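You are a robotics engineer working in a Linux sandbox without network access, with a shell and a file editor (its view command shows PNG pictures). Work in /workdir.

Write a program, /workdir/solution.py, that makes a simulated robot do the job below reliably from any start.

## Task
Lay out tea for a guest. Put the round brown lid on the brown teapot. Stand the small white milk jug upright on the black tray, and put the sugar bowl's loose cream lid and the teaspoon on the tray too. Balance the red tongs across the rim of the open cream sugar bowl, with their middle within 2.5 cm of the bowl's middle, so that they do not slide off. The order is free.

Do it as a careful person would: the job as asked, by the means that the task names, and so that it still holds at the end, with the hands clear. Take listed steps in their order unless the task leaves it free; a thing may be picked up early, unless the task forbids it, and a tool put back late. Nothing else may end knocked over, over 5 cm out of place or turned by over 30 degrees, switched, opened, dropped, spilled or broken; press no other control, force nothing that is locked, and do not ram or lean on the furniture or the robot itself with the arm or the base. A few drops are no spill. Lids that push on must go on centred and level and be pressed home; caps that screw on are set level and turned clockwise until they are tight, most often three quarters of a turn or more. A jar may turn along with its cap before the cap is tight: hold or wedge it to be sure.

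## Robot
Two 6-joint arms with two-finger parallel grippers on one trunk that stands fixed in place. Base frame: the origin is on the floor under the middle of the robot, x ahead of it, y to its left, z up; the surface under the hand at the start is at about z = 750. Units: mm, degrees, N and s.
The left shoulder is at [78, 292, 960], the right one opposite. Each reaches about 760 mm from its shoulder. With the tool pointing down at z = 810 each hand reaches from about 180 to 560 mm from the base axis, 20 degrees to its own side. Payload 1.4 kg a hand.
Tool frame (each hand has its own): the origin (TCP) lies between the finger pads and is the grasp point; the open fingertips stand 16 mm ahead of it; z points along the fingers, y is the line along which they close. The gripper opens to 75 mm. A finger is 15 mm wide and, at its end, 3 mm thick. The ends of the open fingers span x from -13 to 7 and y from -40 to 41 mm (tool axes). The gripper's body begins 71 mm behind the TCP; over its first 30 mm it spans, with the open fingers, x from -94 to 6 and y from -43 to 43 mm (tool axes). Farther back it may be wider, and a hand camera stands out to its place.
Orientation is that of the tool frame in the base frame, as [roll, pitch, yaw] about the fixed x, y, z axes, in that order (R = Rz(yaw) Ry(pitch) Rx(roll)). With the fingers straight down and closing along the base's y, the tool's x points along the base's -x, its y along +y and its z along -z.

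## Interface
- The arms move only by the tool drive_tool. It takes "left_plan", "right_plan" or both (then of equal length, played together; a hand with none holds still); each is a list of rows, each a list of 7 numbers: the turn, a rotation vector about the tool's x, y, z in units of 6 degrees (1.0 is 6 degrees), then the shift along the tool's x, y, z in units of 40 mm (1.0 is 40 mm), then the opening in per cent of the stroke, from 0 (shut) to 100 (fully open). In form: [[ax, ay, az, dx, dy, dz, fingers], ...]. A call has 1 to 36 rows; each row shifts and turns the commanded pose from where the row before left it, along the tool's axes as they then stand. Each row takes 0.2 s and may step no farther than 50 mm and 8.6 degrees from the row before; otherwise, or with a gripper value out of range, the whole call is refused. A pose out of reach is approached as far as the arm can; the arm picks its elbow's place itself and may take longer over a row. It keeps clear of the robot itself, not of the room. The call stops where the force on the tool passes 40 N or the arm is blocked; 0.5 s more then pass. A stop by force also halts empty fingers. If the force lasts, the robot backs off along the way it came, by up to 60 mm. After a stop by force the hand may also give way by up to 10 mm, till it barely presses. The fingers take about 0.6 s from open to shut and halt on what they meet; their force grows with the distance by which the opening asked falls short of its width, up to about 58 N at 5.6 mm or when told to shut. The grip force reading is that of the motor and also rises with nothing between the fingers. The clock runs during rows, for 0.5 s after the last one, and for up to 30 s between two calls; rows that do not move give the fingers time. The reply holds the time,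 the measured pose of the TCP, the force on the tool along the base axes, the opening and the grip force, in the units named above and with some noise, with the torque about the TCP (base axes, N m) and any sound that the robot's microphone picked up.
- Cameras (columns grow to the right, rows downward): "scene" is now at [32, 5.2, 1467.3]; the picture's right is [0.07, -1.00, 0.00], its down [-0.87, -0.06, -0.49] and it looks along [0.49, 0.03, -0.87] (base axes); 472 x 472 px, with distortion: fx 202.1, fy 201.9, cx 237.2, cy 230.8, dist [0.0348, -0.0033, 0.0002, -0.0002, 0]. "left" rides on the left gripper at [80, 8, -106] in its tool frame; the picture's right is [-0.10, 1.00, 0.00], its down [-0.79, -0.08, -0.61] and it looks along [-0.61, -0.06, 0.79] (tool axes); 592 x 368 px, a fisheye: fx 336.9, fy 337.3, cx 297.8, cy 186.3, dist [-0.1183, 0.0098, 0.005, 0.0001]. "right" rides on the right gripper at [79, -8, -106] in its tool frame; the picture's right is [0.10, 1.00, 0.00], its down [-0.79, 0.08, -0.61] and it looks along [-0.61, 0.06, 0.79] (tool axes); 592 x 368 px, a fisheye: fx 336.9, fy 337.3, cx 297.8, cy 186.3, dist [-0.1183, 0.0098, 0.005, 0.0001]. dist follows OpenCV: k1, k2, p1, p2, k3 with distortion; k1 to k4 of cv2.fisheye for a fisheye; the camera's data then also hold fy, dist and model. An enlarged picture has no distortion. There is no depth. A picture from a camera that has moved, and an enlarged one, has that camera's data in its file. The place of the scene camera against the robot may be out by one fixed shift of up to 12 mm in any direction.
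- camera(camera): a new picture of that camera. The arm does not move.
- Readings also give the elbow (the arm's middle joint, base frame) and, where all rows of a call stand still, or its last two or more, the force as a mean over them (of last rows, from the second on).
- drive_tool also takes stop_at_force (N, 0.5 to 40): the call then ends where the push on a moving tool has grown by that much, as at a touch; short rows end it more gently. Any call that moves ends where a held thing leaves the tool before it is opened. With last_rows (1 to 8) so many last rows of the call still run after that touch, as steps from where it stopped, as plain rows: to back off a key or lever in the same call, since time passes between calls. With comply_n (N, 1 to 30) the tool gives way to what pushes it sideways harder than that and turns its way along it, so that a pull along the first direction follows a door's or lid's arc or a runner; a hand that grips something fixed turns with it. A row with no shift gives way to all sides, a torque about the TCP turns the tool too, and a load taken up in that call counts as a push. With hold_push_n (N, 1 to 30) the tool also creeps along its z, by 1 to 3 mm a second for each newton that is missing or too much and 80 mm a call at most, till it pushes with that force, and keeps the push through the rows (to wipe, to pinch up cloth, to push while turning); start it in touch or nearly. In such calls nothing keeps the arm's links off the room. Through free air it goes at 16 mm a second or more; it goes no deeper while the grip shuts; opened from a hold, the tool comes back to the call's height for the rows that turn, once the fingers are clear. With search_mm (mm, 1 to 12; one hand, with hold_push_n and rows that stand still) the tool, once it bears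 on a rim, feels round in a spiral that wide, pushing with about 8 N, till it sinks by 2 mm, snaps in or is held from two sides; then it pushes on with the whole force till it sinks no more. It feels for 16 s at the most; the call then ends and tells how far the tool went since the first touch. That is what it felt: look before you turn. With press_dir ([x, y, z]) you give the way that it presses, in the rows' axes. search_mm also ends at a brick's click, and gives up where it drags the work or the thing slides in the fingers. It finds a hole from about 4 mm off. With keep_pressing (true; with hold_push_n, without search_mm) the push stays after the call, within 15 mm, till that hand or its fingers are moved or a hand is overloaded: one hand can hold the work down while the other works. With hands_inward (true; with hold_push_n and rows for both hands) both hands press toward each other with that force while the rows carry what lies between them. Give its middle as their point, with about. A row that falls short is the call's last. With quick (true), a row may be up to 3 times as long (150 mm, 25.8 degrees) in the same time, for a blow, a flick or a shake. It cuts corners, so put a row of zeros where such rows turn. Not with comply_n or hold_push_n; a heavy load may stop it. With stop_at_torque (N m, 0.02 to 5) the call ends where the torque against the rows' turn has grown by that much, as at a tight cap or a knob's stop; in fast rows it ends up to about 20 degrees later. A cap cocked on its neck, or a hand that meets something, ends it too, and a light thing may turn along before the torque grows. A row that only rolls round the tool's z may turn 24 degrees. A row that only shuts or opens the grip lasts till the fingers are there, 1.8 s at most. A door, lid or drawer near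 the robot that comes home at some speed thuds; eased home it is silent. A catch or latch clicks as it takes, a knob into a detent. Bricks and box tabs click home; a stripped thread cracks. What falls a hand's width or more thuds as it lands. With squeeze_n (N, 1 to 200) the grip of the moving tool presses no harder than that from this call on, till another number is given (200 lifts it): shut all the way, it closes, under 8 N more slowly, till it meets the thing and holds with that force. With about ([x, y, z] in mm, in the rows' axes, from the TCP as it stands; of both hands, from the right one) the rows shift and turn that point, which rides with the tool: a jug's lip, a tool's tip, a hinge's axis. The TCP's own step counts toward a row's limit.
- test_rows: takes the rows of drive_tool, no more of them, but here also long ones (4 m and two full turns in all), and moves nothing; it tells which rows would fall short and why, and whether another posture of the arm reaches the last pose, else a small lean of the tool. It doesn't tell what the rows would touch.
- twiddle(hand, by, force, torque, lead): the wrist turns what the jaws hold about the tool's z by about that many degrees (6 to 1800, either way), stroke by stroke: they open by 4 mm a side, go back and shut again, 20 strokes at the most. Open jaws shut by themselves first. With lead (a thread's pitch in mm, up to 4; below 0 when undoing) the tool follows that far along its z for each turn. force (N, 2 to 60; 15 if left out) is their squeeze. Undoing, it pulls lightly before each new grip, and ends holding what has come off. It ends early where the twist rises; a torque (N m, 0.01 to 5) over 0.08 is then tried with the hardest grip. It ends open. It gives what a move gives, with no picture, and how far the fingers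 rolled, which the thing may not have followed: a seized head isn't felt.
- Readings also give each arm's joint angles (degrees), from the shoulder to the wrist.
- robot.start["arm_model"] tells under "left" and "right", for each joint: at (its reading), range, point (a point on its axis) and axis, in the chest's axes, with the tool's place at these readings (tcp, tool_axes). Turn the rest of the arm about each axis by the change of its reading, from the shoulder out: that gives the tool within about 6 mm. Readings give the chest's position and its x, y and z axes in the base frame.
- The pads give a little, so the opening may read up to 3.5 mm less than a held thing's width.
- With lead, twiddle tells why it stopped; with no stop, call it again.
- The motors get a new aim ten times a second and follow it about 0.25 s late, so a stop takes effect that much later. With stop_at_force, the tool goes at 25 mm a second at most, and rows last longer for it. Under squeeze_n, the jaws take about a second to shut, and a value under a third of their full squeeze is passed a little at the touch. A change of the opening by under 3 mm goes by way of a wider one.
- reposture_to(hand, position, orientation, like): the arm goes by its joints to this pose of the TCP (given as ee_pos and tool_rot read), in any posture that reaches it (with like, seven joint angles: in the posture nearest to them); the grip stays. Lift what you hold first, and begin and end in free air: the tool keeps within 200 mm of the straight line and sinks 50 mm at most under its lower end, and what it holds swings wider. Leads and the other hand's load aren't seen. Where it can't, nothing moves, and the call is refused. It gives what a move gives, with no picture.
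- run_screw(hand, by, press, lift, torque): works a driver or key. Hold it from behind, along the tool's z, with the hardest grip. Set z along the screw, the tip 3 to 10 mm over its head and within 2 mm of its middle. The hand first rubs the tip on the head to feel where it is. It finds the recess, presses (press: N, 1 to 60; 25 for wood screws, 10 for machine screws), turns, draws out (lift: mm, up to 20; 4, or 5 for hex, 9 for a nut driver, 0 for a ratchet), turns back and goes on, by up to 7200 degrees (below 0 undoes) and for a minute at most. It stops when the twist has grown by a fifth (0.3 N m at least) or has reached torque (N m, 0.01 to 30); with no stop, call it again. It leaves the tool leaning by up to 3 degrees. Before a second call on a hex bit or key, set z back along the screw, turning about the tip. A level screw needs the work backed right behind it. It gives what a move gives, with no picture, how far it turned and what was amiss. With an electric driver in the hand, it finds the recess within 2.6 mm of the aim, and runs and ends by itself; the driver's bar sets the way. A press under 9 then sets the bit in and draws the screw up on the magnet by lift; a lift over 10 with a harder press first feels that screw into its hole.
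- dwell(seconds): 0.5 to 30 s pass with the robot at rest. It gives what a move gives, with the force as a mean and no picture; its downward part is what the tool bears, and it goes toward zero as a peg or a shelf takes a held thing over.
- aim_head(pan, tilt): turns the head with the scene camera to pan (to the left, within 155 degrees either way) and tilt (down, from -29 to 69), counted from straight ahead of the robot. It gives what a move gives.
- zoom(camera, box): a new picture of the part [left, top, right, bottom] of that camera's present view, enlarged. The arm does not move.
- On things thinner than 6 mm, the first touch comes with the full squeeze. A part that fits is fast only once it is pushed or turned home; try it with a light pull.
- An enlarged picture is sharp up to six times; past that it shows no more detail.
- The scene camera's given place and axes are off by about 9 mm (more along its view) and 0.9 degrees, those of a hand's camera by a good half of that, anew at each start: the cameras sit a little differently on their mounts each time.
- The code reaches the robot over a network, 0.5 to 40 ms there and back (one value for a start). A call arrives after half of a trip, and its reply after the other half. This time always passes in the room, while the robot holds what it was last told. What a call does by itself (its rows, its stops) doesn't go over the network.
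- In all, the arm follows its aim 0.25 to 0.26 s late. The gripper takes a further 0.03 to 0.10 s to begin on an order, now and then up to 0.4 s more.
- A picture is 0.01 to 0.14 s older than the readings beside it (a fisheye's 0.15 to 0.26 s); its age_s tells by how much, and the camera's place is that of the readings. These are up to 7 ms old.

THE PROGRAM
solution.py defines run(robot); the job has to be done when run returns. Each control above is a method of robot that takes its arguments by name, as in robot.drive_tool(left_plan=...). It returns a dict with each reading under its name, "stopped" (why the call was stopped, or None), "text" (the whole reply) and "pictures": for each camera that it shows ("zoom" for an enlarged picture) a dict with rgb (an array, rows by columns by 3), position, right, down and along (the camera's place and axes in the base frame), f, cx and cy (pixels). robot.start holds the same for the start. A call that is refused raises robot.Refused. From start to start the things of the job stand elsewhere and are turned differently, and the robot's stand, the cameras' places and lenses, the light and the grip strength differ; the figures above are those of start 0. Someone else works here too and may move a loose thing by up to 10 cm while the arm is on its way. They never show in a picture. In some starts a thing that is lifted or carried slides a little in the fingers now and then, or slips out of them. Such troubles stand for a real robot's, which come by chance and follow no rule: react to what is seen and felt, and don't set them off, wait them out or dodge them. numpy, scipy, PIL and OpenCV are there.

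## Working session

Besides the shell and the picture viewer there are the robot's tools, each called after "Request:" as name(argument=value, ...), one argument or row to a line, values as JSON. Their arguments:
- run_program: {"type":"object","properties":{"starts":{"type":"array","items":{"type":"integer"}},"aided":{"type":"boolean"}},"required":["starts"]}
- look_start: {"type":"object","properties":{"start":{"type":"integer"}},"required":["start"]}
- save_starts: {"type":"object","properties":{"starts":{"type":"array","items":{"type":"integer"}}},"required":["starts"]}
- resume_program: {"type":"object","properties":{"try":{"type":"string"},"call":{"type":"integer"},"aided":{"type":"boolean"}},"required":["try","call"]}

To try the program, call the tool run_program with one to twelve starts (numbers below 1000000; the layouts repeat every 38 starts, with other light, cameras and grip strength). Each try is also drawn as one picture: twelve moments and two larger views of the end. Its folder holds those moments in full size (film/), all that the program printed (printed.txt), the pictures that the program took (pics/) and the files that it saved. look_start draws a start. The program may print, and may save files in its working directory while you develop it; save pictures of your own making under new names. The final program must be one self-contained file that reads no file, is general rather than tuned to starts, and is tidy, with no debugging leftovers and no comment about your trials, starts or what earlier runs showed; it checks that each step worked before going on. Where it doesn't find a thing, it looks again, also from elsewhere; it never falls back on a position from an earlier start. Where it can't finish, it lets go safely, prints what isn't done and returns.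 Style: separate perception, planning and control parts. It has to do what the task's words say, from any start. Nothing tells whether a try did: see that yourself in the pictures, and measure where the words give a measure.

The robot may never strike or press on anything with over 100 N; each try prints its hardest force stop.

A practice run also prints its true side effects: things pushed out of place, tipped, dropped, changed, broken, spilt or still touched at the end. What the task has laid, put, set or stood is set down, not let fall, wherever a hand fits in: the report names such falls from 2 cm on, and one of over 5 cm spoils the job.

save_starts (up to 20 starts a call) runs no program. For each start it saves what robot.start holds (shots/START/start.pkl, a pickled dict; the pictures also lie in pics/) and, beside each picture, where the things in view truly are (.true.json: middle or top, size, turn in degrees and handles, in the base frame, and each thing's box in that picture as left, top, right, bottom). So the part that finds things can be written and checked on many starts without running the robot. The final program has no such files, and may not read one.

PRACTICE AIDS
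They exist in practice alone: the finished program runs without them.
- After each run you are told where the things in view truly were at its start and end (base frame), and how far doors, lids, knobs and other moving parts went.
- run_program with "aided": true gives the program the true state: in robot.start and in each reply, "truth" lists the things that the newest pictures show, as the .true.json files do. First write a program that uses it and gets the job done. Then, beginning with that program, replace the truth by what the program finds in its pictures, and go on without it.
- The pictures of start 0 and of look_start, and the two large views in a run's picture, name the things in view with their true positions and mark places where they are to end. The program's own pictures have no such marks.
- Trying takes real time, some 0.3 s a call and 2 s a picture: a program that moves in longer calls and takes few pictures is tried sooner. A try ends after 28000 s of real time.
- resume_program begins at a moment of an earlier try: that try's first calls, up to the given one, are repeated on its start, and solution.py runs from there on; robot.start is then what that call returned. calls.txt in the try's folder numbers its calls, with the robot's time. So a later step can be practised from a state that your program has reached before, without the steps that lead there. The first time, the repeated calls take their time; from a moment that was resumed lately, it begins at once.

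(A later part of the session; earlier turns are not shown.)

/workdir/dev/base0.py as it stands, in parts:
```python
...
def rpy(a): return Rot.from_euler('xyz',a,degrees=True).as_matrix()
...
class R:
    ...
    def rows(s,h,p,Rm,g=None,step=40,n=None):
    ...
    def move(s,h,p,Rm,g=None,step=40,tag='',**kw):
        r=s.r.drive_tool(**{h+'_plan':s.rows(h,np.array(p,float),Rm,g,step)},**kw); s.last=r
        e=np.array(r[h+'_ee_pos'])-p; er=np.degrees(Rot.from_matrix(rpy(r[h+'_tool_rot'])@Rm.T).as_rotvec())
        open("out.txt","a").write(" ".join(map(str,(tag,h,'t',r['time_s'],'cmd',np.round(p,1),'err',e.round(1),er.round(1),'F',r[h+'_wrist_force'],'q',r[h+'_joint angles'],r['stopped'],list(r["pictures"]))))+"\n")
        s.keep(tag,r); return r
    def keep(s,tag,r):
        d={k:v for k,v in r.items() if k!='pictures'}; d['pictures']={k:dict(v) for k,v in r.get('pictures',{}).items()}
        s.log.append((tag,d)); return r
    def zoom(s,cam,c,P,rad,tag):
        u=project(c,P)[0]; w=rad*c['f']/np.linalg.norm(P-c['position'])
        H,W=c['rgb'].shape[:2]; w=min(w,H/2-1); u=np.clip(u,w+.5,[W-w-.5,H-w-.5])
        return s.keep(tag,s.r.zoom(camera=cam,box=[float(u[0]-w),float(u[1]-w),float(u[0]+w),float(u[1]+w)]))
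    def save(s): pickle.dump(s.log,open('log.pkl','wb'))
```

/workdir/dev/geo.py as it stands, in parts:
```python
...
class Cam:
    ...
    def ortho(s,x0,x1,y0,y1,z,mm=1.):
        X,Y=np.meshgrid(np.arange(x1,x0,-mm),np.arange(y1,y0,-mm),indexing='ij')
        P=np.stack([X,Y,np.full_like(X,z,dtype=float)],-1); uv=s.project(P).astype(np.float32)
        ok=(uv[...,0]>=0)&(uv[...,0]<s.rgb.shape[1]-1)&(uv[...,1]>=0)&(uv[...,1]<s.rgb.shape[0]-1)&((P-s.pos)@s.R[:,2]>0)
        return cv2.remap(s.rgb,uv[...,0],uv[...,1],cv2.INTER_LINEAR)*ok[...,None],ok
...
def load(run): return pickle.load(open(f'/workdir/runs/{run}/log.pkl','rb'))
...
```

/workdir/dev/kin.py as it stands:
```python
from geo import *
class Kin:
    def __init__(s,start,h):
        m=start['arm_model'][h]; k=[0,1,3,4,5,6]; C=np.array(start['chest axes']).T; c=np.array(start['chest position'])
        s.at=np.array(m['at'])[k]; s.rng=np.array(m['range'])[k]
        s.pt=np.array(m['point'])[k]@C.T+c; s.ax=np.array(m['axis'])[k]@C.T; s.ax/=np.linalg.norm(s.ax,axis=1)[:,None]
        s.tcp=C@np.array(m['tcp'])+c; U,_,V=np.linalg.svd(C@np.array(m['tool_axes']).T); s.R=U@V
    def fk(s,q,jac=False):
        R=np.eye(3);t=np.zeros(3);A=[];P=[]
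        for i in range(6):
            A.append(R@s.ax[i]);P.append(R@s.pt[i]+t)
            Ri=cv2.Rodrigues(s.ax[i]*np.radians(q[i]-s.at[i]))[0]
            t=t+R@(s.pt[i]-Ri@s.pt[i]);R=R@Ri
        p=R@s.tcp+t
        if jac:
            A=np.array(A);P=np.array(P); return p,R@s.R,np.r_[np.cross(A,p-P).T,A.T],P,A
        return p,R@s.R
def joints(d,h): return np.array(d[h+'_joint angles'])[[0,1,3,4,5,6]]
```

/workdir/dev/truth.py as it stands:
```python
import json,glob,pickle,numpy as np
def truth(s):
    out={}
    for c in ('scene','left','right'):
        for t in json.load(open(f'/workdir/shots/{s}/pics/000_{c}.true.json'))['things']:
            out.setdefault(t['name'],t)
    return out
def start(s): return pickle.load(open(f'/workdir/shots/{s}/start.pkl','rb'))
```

View /workdir/v/a.png

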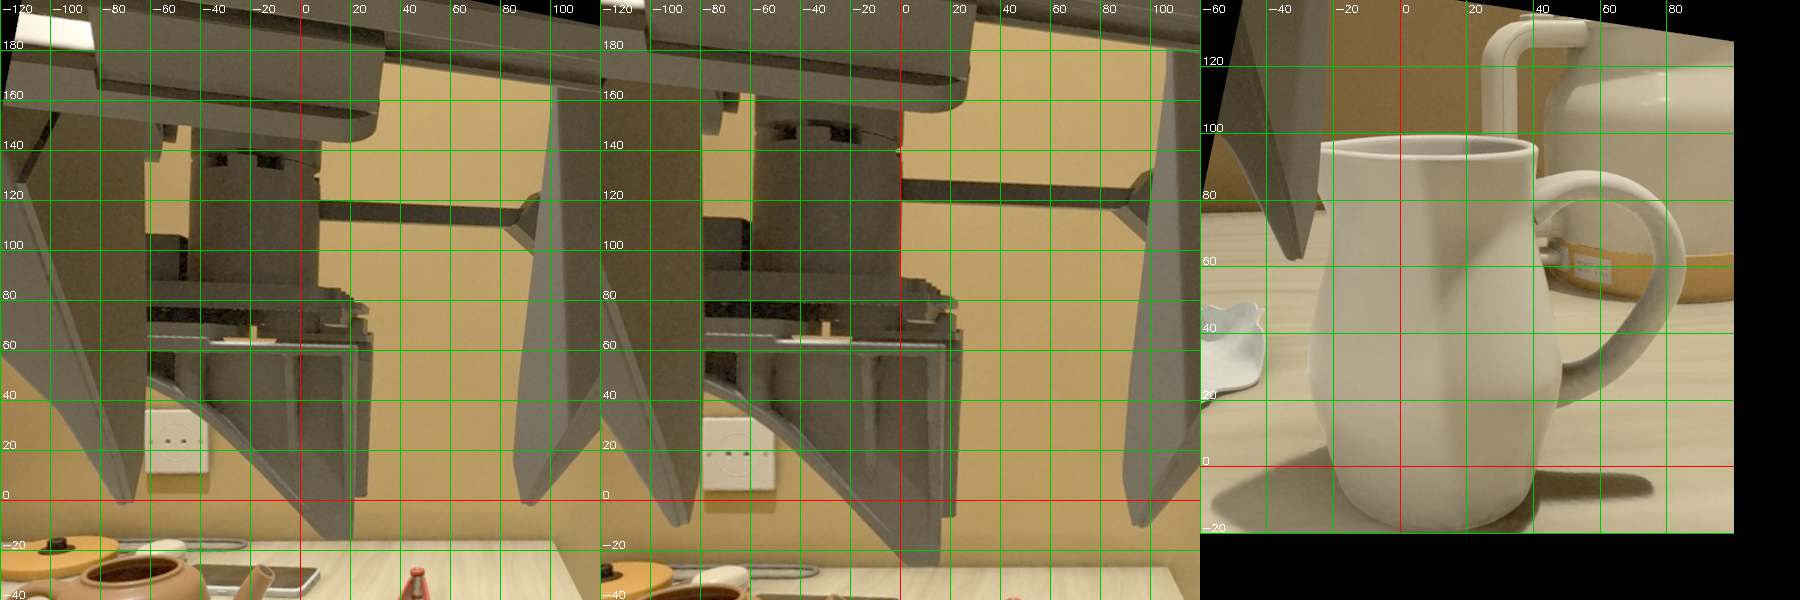

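```bash
cd /workdir; cat > dev/p0.py <<'EOF'
import sys; sys.path.insert(0,'/workdir/dev')
from fit import *
SH={'left':np.array([60,300,960.]),'right':np.array([60,-300,960.])}
def down(yaw,pitch):
    yaw,pitch=np.broadcast_arrays(np.radians(yaw),np.radians(pitch)); cy,sy,cp,sp=np.cos(yaw),np.sin(yaw),np.cos(pitch),np.sin(pitch)
    return np.stack([np.stack([-cp*cy,-cp*sy,-sp],-1),np.stack([-sy,cy,0*cy],-1),np.stack([sp*cy,sp*sy,-cp],-1)],-1)
def ik(h,p,R):
    W=p-R@np.array([44,0,166.3])-SH[h]; az=np.arctan2(W[...,1],W[...,0]); c,s=np.cos(az),np.sin(az)
    rad=np.stack([c,s,0*c],-1); lat=np.stack([-s,c,0*c],-1); z=R[...,2]
    pitch=np.arctan2((z*rad).sum(-1),-z[...,2]); side=np.arcsin((z*lat).sum(-1))
    fwd=np.cos(pitch)[...,None]*rad+np.sin(pitch)[...,None]*UP
    roll=np.arctan2(-(R[...,1]*fwd).sum(-1),-(R[...,0]*fwd).sum(-1))
    r=np.hypot(W[...,0],W[...,1])-20-74*np.sin(pitch); hh=W[...,2]+74*np.cos(pitch); d=np.hypot(r,hh)
    a,b=264,np.hypot(245,60)
    bend=np.arccos(np.clip((d*d-a*a-b*b)/(2*a*b),-1,1))
    q2=np.arctan2(r,hh)-np.arctan2(b*np.sin(bend),a+b*np.cos(bend)); q3=bend+np.arctan2(60,245)
    q4=np.pi-pitch-q2-q3
    return np.degrees(np.stack([az,q2,q3,q4,side,roll],-1)),a+b-d
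if __name__=='__main__':
    L=load('005_start3')
    for t,d in L:
        if t=='mv':
            for h in SH:
                q,m=ik(h,np.array(d[h+'_ee_pos']),rpy(d[h+'_tool_rot'])); 
                if abs(q[0])<45 and abs(q[5])>3: print(h,q.round(1),joints(d,h))
    for pitch in range(0,75,5):
        o=[]
        for z in (765,790,835,875,900,930):
            r=np.arange(150,800.); p=SH['left']*[1,1,0]+np.c_[r,0*r,0*r+z]; q,m=ik('left',p,down(0*r,pitch))
            ok=(m>5)&(np.abs(q[:,3])<85)&(q[:,2]<170); o.append('%d-%d'%(r[ok].min(),r[ok].max()))
        print(pitch,o)
EOF
python3 dev/p0.py
```

```text
left [-6.4 37.6 65.6 76.3 -0.2  6.4] [ 6.4 37.6 65.5 76.3 89.7  6.4]
left [-6.4 38.6 69.6 71.1 -0.3  6.4] [ 6.4 38.5 69.6 71.1 89.7  6.4]
left [-10.5  37.9  67.2  76.2  -0.1 -29. ] [ 10.4  37.9  67.3  76.1  89.9 -29. ]
left [-3.  36.  69.6 75.1 -0.1 42.4] [ 3.  36.  69.5 75.2 89.9 42.4]
left [-6.4 38.  64.6 77.1  0.   6.6] [ 6.4 38.  64.5 77.2 90.   6.6]
left [-26.   23.3  88.5  68.7  -0.1   5.9] [26.  23.3 88.5 68.8 89.9  5.8]
left [-6.2 40.7 61.1 44.3  3.2  4.5] [ 6.2 40.6 61.1 44.3 93.2  4.5]
left [-6.1 32.7 82.  16.2  4.2  4.1] [ 6.1 32.7 82.  16.1 94.2  4.1]
left [-6.1 33.9 89.   6.2  4.1  4.1] [ 6.1 33.9 89.1  6.2 94.2  4.1]
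left [-6.8 39.9 62.9 77.7  0.2  6.4] [ 6.8 39.8 62.9 77.6 90.2  6.4]
right [ 32.5  46.1  50.8  83.7   0.1 -37. ] [32.5 46.1 50.8 83.7 89.9 37. ]
right [39.3 46.6 49.8 84.2 -0.  35.2] [ 39.3  46.4  50.   84.   90.1 -35.2]
0 ['150-485', '150-482', '150-474', '150-462', '150-447', '150-425']
5 ['150-506', '150-503', '150-494', '150-483', '150-474', '150-457']
10 ['150-527', '150-524', '150-515', '150-504', '150-495', '150-482']
15 ['150-548', '150-545', '150-537', '150-525', '150-516', '150-504']
20 ['158-570', '150-567', '150-558', '150-547', '150-539', '150-526']
25 ['181-591', '166-588', '150-580', '150-569', '150-561', '150-549']
30 ['204-612', '191-609', '150-602', '150-592', '150-584', '150-572']
35 ['226-632', '216-630', '167-623', '150-614', '150-606', '150-595']
40 ['247-651', '239-650', '203-644', '150-635', '150-628', '150-618']
45 ['266-670', '262-669', '234-664', '150-656', '150-650', '150-640']
50 ['283-686', '282-686', '263-683', '204-676', '150-670', '150-661']
55 ['297-702', '299-702', '287-700', '252-695', '150-690', '150-682']
60 ['317-716', '313-717', '308-716', '284-712', '150-707', '150-700']
65 ['368-727', '335-729', '325-730', '310-727', '289-723', '150-718']
70 ['418-736', '391-739', '338-741', '331-740', '317-738', '150-733']
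```

```bash
cd /workdir; cat > dev/e5.py <<'EOF'
def run(robot):
    s=R(robot); s.keep('start',robot.start)
    def park():
        a=s.rows('left',np.array([220,480,1000.]),down(45),n=12); b=s.rows('right',np.array([220,-480,1000.]),down(-45),n=12)
        s.keep('park',robot.drive_tool(left_plan=a,right_plan=b))
    park()
    s.keep('head',robot.aim_head(pan=8,tilt=56))
    r=s.keep('scene',robot.camera(camera='scene')); c=r['pictures']['scene']
    T={t['name']:t for t in r['truth']}
    for x,ys,rad in ((310,(-390,-90,210,510),215),(640,(-300,0,280,540),225)):
        for y in ys: s.zoom('scene',c,np.array([x,y,750.]),rad,'tile')
    for n in ['teapot lid','teapot','milk jug','sugar bowl lid','teaspoon','tongs','sugar bowl']:
        if n in T: r=s.zoom('scene',c,np.array(T[n]['centre']),120,n)
    for h,sh,a0 in (('left',300,-14),('right',-300,38)):
        sg=np.sign(sh)
        for da,rad,z,pitch,roll in ((14,340,945,0,-25),(0,400,935,15,0),(-12,350,940,5,25)):
            az=a0+da*sg
            s.move(h,[60+rad*np.cos(np.radians(az)),sh+rad*np.sin(np.radians(az)),z],down(az+roll*sg,pitch),tag='mv')
            s.keep('dwell',robot.dwell(seconds=.5)); s.keep('cam '+h,robot.camera(camera=h))
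        s.move(h,[220,480*sg,1000],down(45*sg))
    s.save()
EOF
cat dev/base0.py dev/e5.py > solution.py; python3 -m py_compile solution.py
```

```text
(no output)
```

Request:
run_program(
  starts=[45,49,53,57,65,69,70,71,72,73,74,51],
  aided=true,
)

```text
start 45: the program crashed; ended at 0 s after 1 calls; force stops 0; side effects: none; picture: runs/009_start45/film.png
truly, at the start (base frame, mm): teapot lid middle [502.0, 160.0, 770.0], turned -60.0 degrees; teapot middle [590.0, 328.0, 797.0], turned -176.0 degrees; milk jug middle [586.0, -112.0, 800.0], turned 93.0 degrees; tea tray top [350.0, -253.0, 755.0], turned -82.0 degrees; sugar bowl lid middle [623.0, 120.0, 768.0], turned 124.0 degrees; teaspoon middle [314.0, -35.0, 757.0], turned -2.0 degrees; tongs middle [343.0, 251.0, 765.0], turned -90.0 degrees; sugar bowl middle [292.0, 64.0, 782.0], turned 113.0 degrees; leather tray middle [350.0, -253.0, 761.0], turned -82.0 degrees; top desk drawer middle [459.0, 30.0, 613.0], slid to 0.0 (shut 0.0, open 360.0); mobile phone middle [613.0, 529.0, 755.0], turned -84.0 degrees
truly, at the end (base frame, mm): teapot lid middle [502.0, 160.0, 770.0], turned -60.0 degrees; teapot middle [590.0, 328.0, 797.0], turned -176.0 degrees; milk jug middle [586.0, -112.0, 800.0], turned 93.0 degrees; tea tray top [350.0, -253.0, 755.0], turned -82.0 degrees; sugar bowl lid middle [623.0, 120.0, 768.0], turned 124.0 degrees; teaspoon middle [314.0, -35.0, 757.0], turned -2.0 degrees; tongs middle [343.0, 251.0, 765.0], turned -90.0 degrees; sugar bowl middle [292.0, 64.0, 782.0], turned 113.0 degrees; leather tray middle [350.0, -253.0, 761.0], turned -82.0 degrees; top desk drawer middle [459.0, 30.0, 613.0], slid to 0.0 (shut 0.0, open 360.0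); mobile phone middle [613.0, 529.0, 755.0], turned -84.0 degrees
truly, parts that move: top desk drawer slides from 0 (shut) to 360 (open) mm: 0 at the start, 0 to 0 on the way, 0 at the end
Traceback (most recent call last):
  File "solution.py", line 50, in run
    park()
    ~~~~^^
  File "solution.py", line 49, in park
    s.keep('park',robot.drive_tool(left_plan=a,right_plan=b))
                  ~~~~~~~~~~~~~~~~^^^^^^^^^^^^^^^^^^^^^^^^^^
Refused: 100.13333333333333 is not a number from 0 to 100

start 49: the program ran to its end; ended at 27 s after 38 calls; force stops 0; side effects: none; picture: runs/009_start49/film.png
truly, at the start (base frame, mm): teapot lid middle [560.0, 196.0, 770.0], turned 8.0 degrees; teapot middle [577.0, 350.0, 797.0], turned 0.0 degrees; milk jug middle [562.0, -59.0, 800.0], turned -14.0 degrees; tea tray top [290.0, -322.0, 755.0], turned 88.0 degrees; sugar bowl lid middle [552.0, 86.0, 768.0], turned 95.0 degrees; teaspoon middle [247.0, 47.0, 757.0], turned -49.0 degrees; tongs middle [394.0, 277.0, 765.0], turned -90.0 degrees; sugar bowl middle [417.0, 127.0, 782.0], turned 173.0 degrees; leather tray middle [290.0, -322.0, 761.0], turned 88.0 degrees; mobile phone middle [563.0, 579.0, 755.0], turned -84.0 degrees; top desk drawer middle [409.0, 80.0, 613.0], slid to 0.0 (shut 0.0, open 360.0)
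truly, at the end (base frame, mm): teapot lid middle [560.0, 196.0, 770.0], turned 8.0 degrees; teapot middle [577.0, 350.0, 797.0], turned 0.0 degrees; milk jug middle [562.0, -59.0, 800.0], turned -14.0 degrees; tea tray top [290.0, -322.0, 755.0], turned 88.0 degrees; sugar bowl lid middle [552.0, 86.0, 768.0], turned 95.0 degrees; teaspoon middle [247.0, 47.0, 757.0], turned -49.0 degrees; tongs middle [394.0, 277.0, 765.0], turned -90.0 degrees; sugar bowl middle [417.0, 127.0, 782.0], turned 173.0 degrees; leather tray middle [290.0, -322.0, 761.0], turned 88.0 degrees; tea bag middle [497.0, -510.0, 760.0]; tea bag middle [560.0, -508.0, 760.0]; bamboo dish middle [560.0, -508.0, 757.0], turned -89.0 degrees; mobile phone middle [563.0, 579.0, 755.0], turned -84.0 degrees
truly, parts that move: top desk drawer slides from 0 (shut) to 360 (open) mm: 0 at the start, 0 to 0 on the way, 0 at the end; kettle lid turns from 0 (shut) to 80 (open) degrees: 0 at the start, 0 to 0 on the way, 0 at the end; desk light switch rocker turns from -7 (shut) to 7 (open) degrees: 7 at the start, 7 to 7 on the way, 7 at the end; kettle switch turns from 0 (shut) to 14 (open) degrees: 0 at the start, 0 to 0 on the way, 0 at the end

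start 53: the program ran to its end; ended at 27 s after 38 calls; force stops 0; side effects: none; picture: runs/009_start53/film.png
truly, at the start (base frame, mm): teapot lid middle [665.0, 198.0, 770.0], turned -1.0 degrees; teapot middle [582.0, 364.0, 797.0], turned 24.0 degrees; milk jug middle [676.0, 44.0, 800.0], turned -58.0 degrees; tea tray top [404.0, -222.0, 755.0], turned -92.0 degrees; sugar bowl lid middle [548.0, 103.0, 768.0], turned -5.0 degrees; teaspoon middle [372.0, -6.0, 757.0], turned 9.0 degrees; tongs middle [411.0, 440.0, 765.0], turned -90.0 degrees; sugar bowl middle [355.0, 156.0, 782.0], turned -51.0 degrees; leather tray middle [404.0, -222.0, 761.0], turned -92.0 degrees
truly, at the end (base frame, mm): teapot lid middle [665.0, 198.0, 770.0], turned -1.0 degrees; teapot middle [582.0, 364.0, 797.0], turned 24.0 degrees; milk jug middle [676.0, 44.0, 800.0], turned -58.0 degrees; tea tray top [404.0, -222.0, 755.0], turned -92.0 degrees; sugar bowl lid middle [548.0, 103.0, 768.0], turned -5.0 degrees; teaspoon middle [372.0, -6.0, 757.0], turned 9.0 degrees; tongs middle [411.0, 440.0, 765.0], turned -90.0 degrees; sugar bowl middle [355.0, 156.0, 782.0], turned -51.0 degrees; leather tray middle [404.0, -222.0, 761.0], turned -92.0 degrees; tea bag middle [597.0, -510.0, 760.0]
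truly, parts that move: top desk drawer slides from 0 (shut) to 360 (open) mm: 0 at the start, 0 to 0 on the way, 0 at the end; kettle lid turns from 0 (shut) to 80 (open) degrees: 0 at the start, 0 to 0 on the way, 0 at the end; desk light switch rocker turns from -7 (shut) to 7 (open) degrees: 7 at the start, 7 to 7 on the way, 7 at the end

start 57: the program ran to its end; ended at 26 s after 38 calls; force stops 0; side effects: none; picture: runs/009_start57/film.png
truly, at the start (base frame, mm): teapot lid middle [532.0, 199.0, 770.0], turned -72.0 degrees; teapot middle [562.0, 456.0, 797.0], turned -94.0 degrees; milk jug middle [508.0, -10.0, 800.0], turned 0.0 degrees; tea tray top [360.0, -220.0, 755.0], turned -90.0 degrees; sugar bowl lid middle [555.0, 95.0, 768.0], turned 177.0 degrees; teaspoon middle [227.0, 86.0, 757.0], turned 111.0 degrees; tongs middle [403.0, 393.0, 765.0], turned -90.0 degrees; sugar bowl middle [310.0, 332.0, 782.0], turned -161.0 degrees; leather tray middle [360.0, -220.0, 761.0], turned -90.0 degrees; top desk drawer middle [409.0, 130.0, 613.0], slid to 0.0 (shut 0.0, open 360.0); mobile phone middle [563.0, 629.0, 755.0], turned -84.0 degrees; stoneware cup middle [719.0, 325.0, 785.0], turned 44.0 degrees; stoneware cup middle [719.0, 237.0, 785.0], turned 111.0 degrees
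truly, at the end (base frame, mm): teapot lid middle [532.0, 199.0, 770.0], turned -72.0 degrees; teapot middle [562.0, 456.0, 797.0], turned -94.0 degrees; milk jug middle [508.0, -10.0, 800.0], turned 0.0 degrees; tea tray top [360.0, -220.0, 755.0], turned -90.0 degrees; sugar bowl lid middle [555.0, 95.0, 768.0], turned 177.0 degrees; teaspoon middle [227.0, 86.0, 757.0], turned 111.0 degrees; tongs middle [403.0, 393.0, 765.0], turned -90.0 degrees; sugar bowl middle [310.0, 332.0, 782.0], turned -161.0 degrees; tea bag middle [497.0, -460.0, 760.0]; leather tray middle [360.0, -220.0, 761.0], turned -90.0 degrees; tea bag middle [560.0, -458.0, 760.0]; bamboo dish middle [560.0, -458.0, 757.0], turned -89.0 degrees; mobile phone middle [563.0, 629.0, 755.0], turned -84.0 degrees
truly, parts that move: top desk drawer slides from 0 (shut) to 360 (open) mm: 0 at the start, 0 to 0 on the way, 0 at the end; kettle lid turns from 0 (shut) to 80 (open) degrees: 0 at the start, 0 to 0 on the way, 0 at the end; kettle switch turns from 0 (shut) to 14 (open) degrees: 0 at the start, 0 to 0 on the way, 0 at the end; desk light switch rocker turns from -7 (shut) to 7 (open) degrees: 7 at the start, 7 to 7 on the way, 7 at the end

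start 65: the program ran to its end; ended at 27 s after 38 calls; force stops 0; side effects: none; picture: runs/009_start65/film.png
truly, at the start (base frame, mm): teapot lid middle [631.0, 217.0, 770.0], turned -135.0 degrees; teapot middle [627.0, 350.0, 797.0], turned 0.0 degrees; milk jug middle [558.0, -60.0, 800.0], turned 0.0 degrees; tea tray top [379.0, -252.0, 755.0], turned 178.0 degrees; sugar bowl lid middle [550.0, 63.0, 768.0], turned 58.0 degrees; teaspoon middle [450.0, 37.0, 757.0], turned 100.0 degrees; tongs middle [444.0, 301.0, 765.0], turned -90.0 degrees; sugar bowl middle [351.0, 109.0, 782.0], turned 22.0 degrees; leather tray middle [379.0, -252.0, 761.0], turned 178.0 degrees; top desk drawer middle [459.0, 80.0, 613.0], slid to 0.0 (shut 0.0, open 360.0)
truly, at the end (base frame, mm): teapot lid middle [631.0, 217.0, 770.0], turned -135.0 degrees; teapot middle [627.0, 350.0, 797.0], turned 0.0 degrees; milk jug middle [558.0, -60.0, 800.0], turned 0.0 degrees; tea tray top [379.0, -252.0, 755.0], turned 178.0 degrees; sugar bowl lid middle [550.0, 63.0, 768.0], turned 58.0 degrees; teaspoon middle [450.0, 37.0, 757.0], turned 100.0 degrees; tongs middle [444.0, 301.0, 765.0], turned -90.0 degrees; sugar bowl middle [351.0, 109.0, 782.0], turned 22.0 degrees; leather tray middle [379.0, -252.0, 761.0], turned 178.0 degrees; tea bag middle [547.0, -510.0, 760.0]
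truly, parts that move: top desk drawer slides from 0 (shut) to 360 (open) mm: 0 at the start, 0 to 0 on the way, 0 at the end; kettle lid turns from 0 (shut) to 80 (open) degrees: 0 at the start, 0 to 0 on the way, 0 at the end; kettle switch turns from 0 (shut) to 14 (open) degrees: 0 at the start, 0 to 0 on the way, 0 at the end; desk light switch rocker turns from -7 (shut) to 7 (open) degrees: 7 at the start, 7 to 7 on the way, 7 at the end

start 69: the program ran to its end; ended at 27 s after 38 calls; force stops 0; side effects: none; picture: runs/009_start69/film.png
truly, at the start (base frame, mm): teapot lid middle [497.0, 289.0, 770.0], turned -99.0 degrees; teapot middle [636.0, 264.0, 797.0], turned -94.0 degrees; milk jug middle [493.0, -50.0, 800.0], turned 173.0 degrees; tea tray top [410.0, -270.0, 755.0], turned -90.0 degrees; sugar bowl lid middle [629.0, -73.0, 768.0], turned -32.0 degrees; teaspoon middle [471.0, 78.0, 757.0], turned 80.0 degrees; tongs middle [366.0, 420.0, 765.0], turned -90.0 degrees; sugar bowl middle [297.0, 210.0, 782.0], turned 3.0 degrees; leather tray middle [410.0, -270.0, 761.0], turned -90.0 degrees; top desk drawer middle [459.0, 80.0, 613.0], slid to 0.0 (shut 0.0, open 360.0)
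truly, at the end (base frame, mm): teapot lid middle [497.0, 289.0, 770.0], turned -99.0 degrees; teapot middle [636.0, 264.0, 797.0], turned -94.0 degrees; milk jug middle [493.0, -50.0, 800.0], turned 173.0 degrees; tea tray top [410.0, -270.0, 755.0], turned -90.0 degrees; sugar bowl lid middle [629.0, -73.0, 768.0], turned -32.0 degrees; teaspoon middle [471.0, 78.0, 757.0], turned 80.0 degrees; tongs middle [366.0, 420.0, 765.0], turned -90.0 degrees; sugar bowl middle [297.0, 210.0, 782.0], turned 3.0 degrees; leather tray middle [410.0, -270.0, 761.0], turned -90.0 degrees; tea bag middle [547.0, -510.0, 760.0]
truly, parts that move: top desk drawer slides from 0 (shut) to 360 (open) mm: 0 at the start, 0 to 0 on the way, 0 at the end; kettle lid turns from 0 (shut) to 80 (open) degrees: 0 at the start, 0 to 0 on the way, 0 at the end; kettle switch turns from 0 (shut) to 14 (open) degrees: 0 at the start, 0 to 0 on the way, 0 at the end; desk light switch rocker turns from -7 (shut) to 7 (open) degrees: 7 at the start, 7 to 7 on the way, 7 at the end

start 70: the program ran to its end; ended at 27 s after 38 calls; force stops 0; side effects: none; picture: runs/009_start70/film.png
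truly, at the start (base frame, mm): teapot lid middle [452.0, 129.0, 770.0], turned -5.0 degrees; teapot middle [577.0, 350.0, 797.0], turned 0.0 degrees; milk jug middle [510.0, -93.0, 800.0], turned -178.0 degrees; tea tray top [297.0, -272.0, 755.0], turned 84.0 degrees; sugar bowl lid middle [495.0, 16.0, 768.0], turned -165.0 degrees; teaspoon middle [383.0, -8.0, 757.0], turned 57.0 degrees; tongs middle [349.0, 417.0, 765.0], turned -90.0 degrees; sugar bowl middle [264.0, 243.0, 782.0], turned -80.0 degrees; leather tray middle [297.0, -272.0, 761.0], turned 84.0 degrees; top desk drawer middle [409.0, 80.0, 613.0], slid to 0.0 (shut 0.0, open 360.0); stoneware cup middle [718.0, 187.0, 785.0], turned 111.0 degrees; stoneware cup middle [719.0, 275.0, 785.0], turned 44.0 degrees; kettle lid middle [763.0, 77.0, 896.0], turned to 0.0 degrees (shut 0.0, open 80.0)
truly, at the end (base frame, mm): teapot lid middle [452.0, 129.0, 770.0], turned -5.0 degrees; teapot middle [577.0, 350.0, 797.0], turned 0.0 degrees; milk jug middle [510.0, -93.0, 800.0], turned -178.0 degrees; tea tray top [297.0, -272.0, 755.0], turned 84.0 degrees; sugar bowl lid middle [495.0, 16.0, 768.0], turned -165.0 degrees; teaspoon middle [383.0, -8.0, 757.0], turned 57.0 degrees; tongs middle [349.0, 417.0, 765.0], turned -90.0 degrees; sugar bowl middle [264.0, 243.0, 782.0], turned -80.0 degrees; leather tray middle [297.0, -272.0, 761.0], turned 84.0 degrees; tea bag middle [497.0, -510.0, 760.0]; tea bag middle [560.0, -508.0, 760.0]; bamboo dish middle [560.0, -508.0, 757.0], turned -89.0 degrees; mobile phone middle [563.0, 579.0, 755.0], turned -84.0 degrees
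truly, parts that move: top desk drawer slides from 0 (shut) to 360 (open) mm: 0 at the start, 0 to 0 on the way, 0 at the end; kettle lid turns from 0 (shut) to 80 (open) degrees: 0 at the start, 0 to 0 on the way, 0 at the end; kettle switch turns from 0 (shut) to 14 (open) degrees: 0 at the start, 0 to 0 on the way, 0 at the end

start 71: the program ran to its end; ended at 28 s after 38 calls; force stops 0; side effects: none; picture: runs/009_start71/film.png
truly, at the start (base frame, mm): teapot lid middle [643.0, 282.0, 770.0], turned -13.0 degrees; teapot middle [710.0, 479.0, 797.0], turned -10.0 degrees; milk jug middle [608.0, -10.0, 800.0], turned 0.0 degrees; tea tray top [415.0, -266.0, 755.0], turned 93.0 degrees; sugar bowl lid middle [706.0, 108.0, 768.0], turned 139.0 degrees; teaspoon middle [447.0, -51.0, 757.0], turned 17.0 degrees; tongs middle [553.0, 276.0, 765.0], turned -90.0 degrees; sugar bowl middle [473.0, 135.0, 782.0], turned 99.0 degrees; leather tray middle [415.0, -266.0, 761.0], turned 93.0 degrees
truly, at the end (base frame, mm): teapot lid middle [643.0, 282.0, 770.0], turned -13.0 degrees; teapot middle [710.0, 479.0, 797.0], turned -10.0 degrees; milk jug middle [608.0, -10.0, 800.0], turned 0.0 degrees; tea tray top [415.0, -266.0, 755.0], turned 93.0 degrees; sugar bowl lid middle [706.0, 108.0, 768.0], turned 139.0 degrees; teaspoon middle [447.0, -51.0, 757.0], turned 17.0 degrees; tongs middle [553.0, 276.0, 765.0], turned -90.0 degrees; sugar bowl middle [473.0, 135.0, 782.0], turned 99.0 degrees; leather tray middle [415.0, -266.0, 761.0], turned 93.0 degrees; tea bag middle [597.0, -460.0, 760.0]
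truly, parts that move: top desk drawer slides from 0 (shut) to 360 (open) mm: 0 at the start, 0 to 0 on the way, 0 at the end; kettle lid turns from 0 (shut) to 80 (open) degrees: 0 at the start, 0 to 0 on the way, 0 at the end; desk light switch rocker turns from -7 (shut) to 7 (open) degrees: 7 at the start, 7 to 7 on the way, 7 at the end

start 72: the program ran to its end; ended at 27 s after 38 calls; force stops 0; side effects: none; picture: runs/009_start72/film.png
truly, at the start (base frame, mm): teapot lid middle [566.0, 141.0, 770.0], turned -125.0 degrees; teapot middle [632.0, 341.0, 797.0], turned -83.0 degrees; milk jug middle [576.0, -42.0, 800.0], turned 22.0 degrees; tea tray top [400.0, -335.0, 755.0], turned 85.0 degrees; sugar bowl lid middle [687.0, 109.0, 768.0], turned 120.0 degrees; teaspoon middle [385.0, -77.0, 757.0], turned 41.0 degrees; tongs middle [345.0, 250.0, 765.0], turned -90.0 degrees; sugar bowl middle [386.0, 61.0, 782.0], turned 155.0 degrees; leather tray middle [400.0, -335.0, 761.0], turned 85.0 degrees; top desk drawer middle [509.0, 30.0, 613.0], slid to 0.0 (shut 0.0, open 360.0)
truly, at the end (base frame, mm): teapot lid middle [566.0, 141.0, 770.0], turned -125.0 degrees; teapot middle [632.0, 341.0, 797.0], turned -83.0 degrees; milk jug middle [576.0, -42.0, 800.0], turned 22.0 degrees; tea tray top [400.0, -335.0, 755.0], turned 85.0 degrees; sugar bowl lid middle [687.0, 109.0, 768.0], turned 120.0 degrees; teaspoon middle [385.0, -77.0, 757.0], turned 41.0 degrees; tongs middle [345.0, 250.0, 765.0], turned -90.0 degrees; sugar bowl middle [386.0, 61.0, 782.0], turned 155.0 degrees; leather tray middle [400.0, -335.0, 761.0], turned 85.0 degrees
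truly, parts that move: top desk drawer slides from 0 (shut) to 360 (open) mm: 0 at the start, 0 to 0 on the way, 0 at the end; desk light switch rocker turns from -7 (shut) to 7 (open) degrees: 7 at the start, 7 to 7 on the way, 7 at the end

start 73: the program ran to its end; ended at 26 s after 38 calls; force stops 0; side effects: none; picture: runs/009_start73/film.png
truly, at the start (base frame, mm): teapot lid middle [488.0, 180.0, 770.0], turned 164.0 degrees; teapot middle [517.0, 401.0, 797.0], turned -82.0 degrees; milk jug middle [532.0, -9.0, 800.0], turned -109.0 degrees; tea tray top [336.0, -271.0, 755.0], turned -90.0 degrees; sugar bowl lid middle [602.0, 127.0, 768.0], turned 148.0 degrees; teaspoon middle [363.0, 15.0, 757.0], turned -133.0 degrees; tongs middle [293.0, 427.0, 765.0], turned -90.0 degrees; sugar bowl middle [248.0, 263.0, 782.0], turned -79.0 degrees; leather tray middle [336.0, -271.0, 761.0], turned -90.0 degrees; top desk drawer middle [409.0, 80.0, 613.0], slid to 0.0 (shut 0.0, open 360.0)
truly, at the end (base frame, mm): teapot lid middle [488.0, 180.0, 770.0], turned 164.0 degrees; teapot middle [517.0, 401.0, 797.0], turned -82.0 degrees; milk jug middle [532.0, -9.0, 800.0], turned -109.0 degrees; tea tray top [336.0, -271.0, 755.0], turned -90.0 degrees; sugar bowl lid middle [602.0, 127.0, 768.0], turned 148.0 degrees; teaspoon middle [363.0, 15.0, 757.0], turned -133.0 degrees; tongs middle [293.0, 427.0, 765.0], turned -90.0 degrees; sugar bowl middle [248.0, 263.0, 782.0], turned -79.0 degrees; leather tray middle [336.0, -271.0, 761.0], turned -90.0 degrees; tea bag middle [497.0, -510.0, 760.0]; tea bag middle [560.0, -508.0, 760.0]; bamboo dish middle [560.0, -508.0, 757.0], turned -89.0 degrees; mobile phone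 middle [563.0, 579.0, 755.0], turned -84.0 degrees
truly, parts that move: top desk drawer slides from 0 (shut) to 360 (open) mm: 0 at the start, 0 to 0 on the way, 0 at the end; kettle lid turns from 0 (shut) to 80 (open) degrees: 0 at the start, 0 to 0 on the way, 0 at the end; kettle lid button slides from 0 (shut) to 3 (open) mm: -0 at the start, -0 to -0 on the way, -0 at the end; desk light switch rocker turns from -7 (shut) to 7 (open) degrees: 7 at the start, 7 to 7 on the way, 7 at the end; kettle switch turns from 0 (shut) to 14 (open) degrees: 0 at the start, 0 to 0 on the way, 0 at the end

start 74: the program ran to its end; ended at 27 s after 38 calls; force stops 0; side effects: none; picture: runs/009_start74/film.png
truly, at the start (base frame, mm): teapot lid middle [548.0, 226.0, 770.0], turned -8.0 degrees; teapot middle [596.0, 405.0, 797.0], turned -94.0 degrees; milk jug middle [600.0, 53.0, 800.0], turned -132.0 degrees; tea tray top [476.0, -190.0, 755.0], turned 90.0 degrees; sugar bowl lid middle [689.0, 197.0, 768.0], turned 155.0 degrees; teaspoon middle [324.0, 56.0, 757.0], turned -75.0 degrees; tongs middle [403.0, 445.0, 765.0], turned -90.0 degrees; sugar bowl middle [409.0, 242.0, 782.0], turned -130.0 degrees; leather tray middle [476.0, -190.0, 761.0], turned 90.0 degrees; top desk drawer middle [509.0, 130.0, 613.0], slid to 0.0 (shut 0.0, open 360.0)
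truly, at the end (base frame, mm): teapot lid middle [548.0, 226.0, 770.0], turned -8.0 degrees; teapot middle [596.0, 405.0, 797.0], turned -94.0 degrees; milk jug middle [600.0, 53.0, 800.0], turned -132.0 degrees; tea tray top [476.0, -190.0, 755.0], turned 90.0 degrees; sugar bowl lid middle [689.0, 197.0, 768.0], turned 155.0 degrees; teaspoon middle [324.0, 56.0, 757.0], turned -75.0 degrees; tongs middle [403.0, 445.0, 765.0], turned -90.0 degrees; sugar bowl middle [409.0, 242.0, 782.0], turned -130.0 degrees; tea bag middle [597.0, -460.0, 760.0]
truly, parts that move: top desk drawer slides from 0 (shut) to 360 (open) mm: 0 at the start, 0 to 0 on the way, 0 at the end; kettle lid turns from 0 (shut) to 80 (open) degrees: 0 at the start, 0 to 0 on the way, 0 at the end; desk light switch rocker turns from -7 (shut) to 7 (open) degrees: 7 at the start, 7 to 7 on the way, 7 at the end

start 51: the program ran to its end; ended at 27 s after 38 calls; force stops 0; side effects: none; picture: runs/009_start51/film.png
truly, at the start (base frame, mm): teapot lid middle [522.0, 265.0, 770.0], turned -161.0 degrees; teapot middle [643.0, 306.0, 797.0], turned 90.0 degrees; milk jug middle [608.0, -60.0, 800.0], turned -47.0 degrees; tea tray top [410.0, -320.0, 755.0], turned -90.0 degrees; sugar bowl lid middle [645.0, 116.0, 768.0], turned -139.0 degrees; teaspoon middle [410.0, -54.0, 757.0], turned -100.0 degrees; tongs middle [444.0, 329.0, 765.0], turned -90.0 degrees; sugar bowl middle [391.0, 135.0, 782.0], turned -16.0 degrees; leather tray middle [410.0, -320.0, 761.0], turned -90.0 degrees; top desk drawer middle [459.0, 30.0, 613.0], slid to 0.0 (shut 0.0, open 360.0); mobile phone middle [613.0, 529.0, 755.0], turned -84.0 degrees
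truly, at the end (base frame, mm): teapot lid middle [522.0, 265.0, 770.0], turned -161.0 degrees; teapot middle [643.0, 306.0, 797.0], turned 90.0 degrees; milk jug middle [608.0, -60.0, 800.0], turned -47.0 degrees; tea tray top [410.0, -320.0, 755.0], turned -90.0 degrees; sugar bowl lid middle [645.0, 116.0, 768.0], turned -139.0 degrees; teaspoon middle [410.0, -54.0, 757.0], turned -100.0 degrees; tongs middle [444.0, 329.0, 765.0], turned -90.0 degrees; sugar bowl middle [391.0, 135.0, 782.0], turned -16.0 degrees; leather tray middle [410.0, -320.0, 761.0], turned -90.0 degrees; tea bag middle [547.0, -560.0, 760.0]
truly, parts that move: top desk drawer slides from 0 (shut) to 360 (open) mm: 0 at the start, 0 to 0 on the way, 0 at the end; kettle lid turns from 0 (shut) to 80 (open) degrees: 0 at the start, 0 to 0 on the way, 0 at the end; desk light switch rocker turns from -7 (shut) to 7 (open) degrees: 7 at the start, 7 to 7 on the way, 7 at the end; kettle lid button slides from 0 (shut) to 3 (open) mm: -0 at the start, -0 to -0 on the way, -0 at the end
```

```bash
cd /workdir; ls runs dev; cat > dev/a6.py <<'EOF'
import sys; sys.path.insert(0,'/workdir/dev')
from fit import *
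ims=[]
for s in (49,53,57,65,69,70,71,72,73,74,51):
    L=load(f'009_start{s}'); acc=0;w=0
    for t,d in L:
        if t=='tile':
            o,ok=pic(d).ortho(100,900,-560,700,750,2.); acc=acc+o.astype(float); w=w+ok
    ims.append((acc/np.maximum(w,1)[...,None]).astype(np.uint8))
save('a',ims,3)
EOF
python3 dev/a6.py
```

```text
dev:
a1.py
a2.py
a3.py
a4.py
a5.py
base0.py
e1.py
e2.py
e3.py
e4.py
e5.py
fit.py
geo.py
handcal.pkl
handobs.pkl
kin.py
p0.py
scenecal.pkl
truth.py

runs:
002_start1
004_start1
005_start0
005_start10
005_start17
005_start3
006_start10
007_start10
008_start10
009_start45
009_start49
009_start51
009_start53
009_start57
009_start65
009_start69
009_start70
009_start71
009_start72
009_start73
009_start74
```

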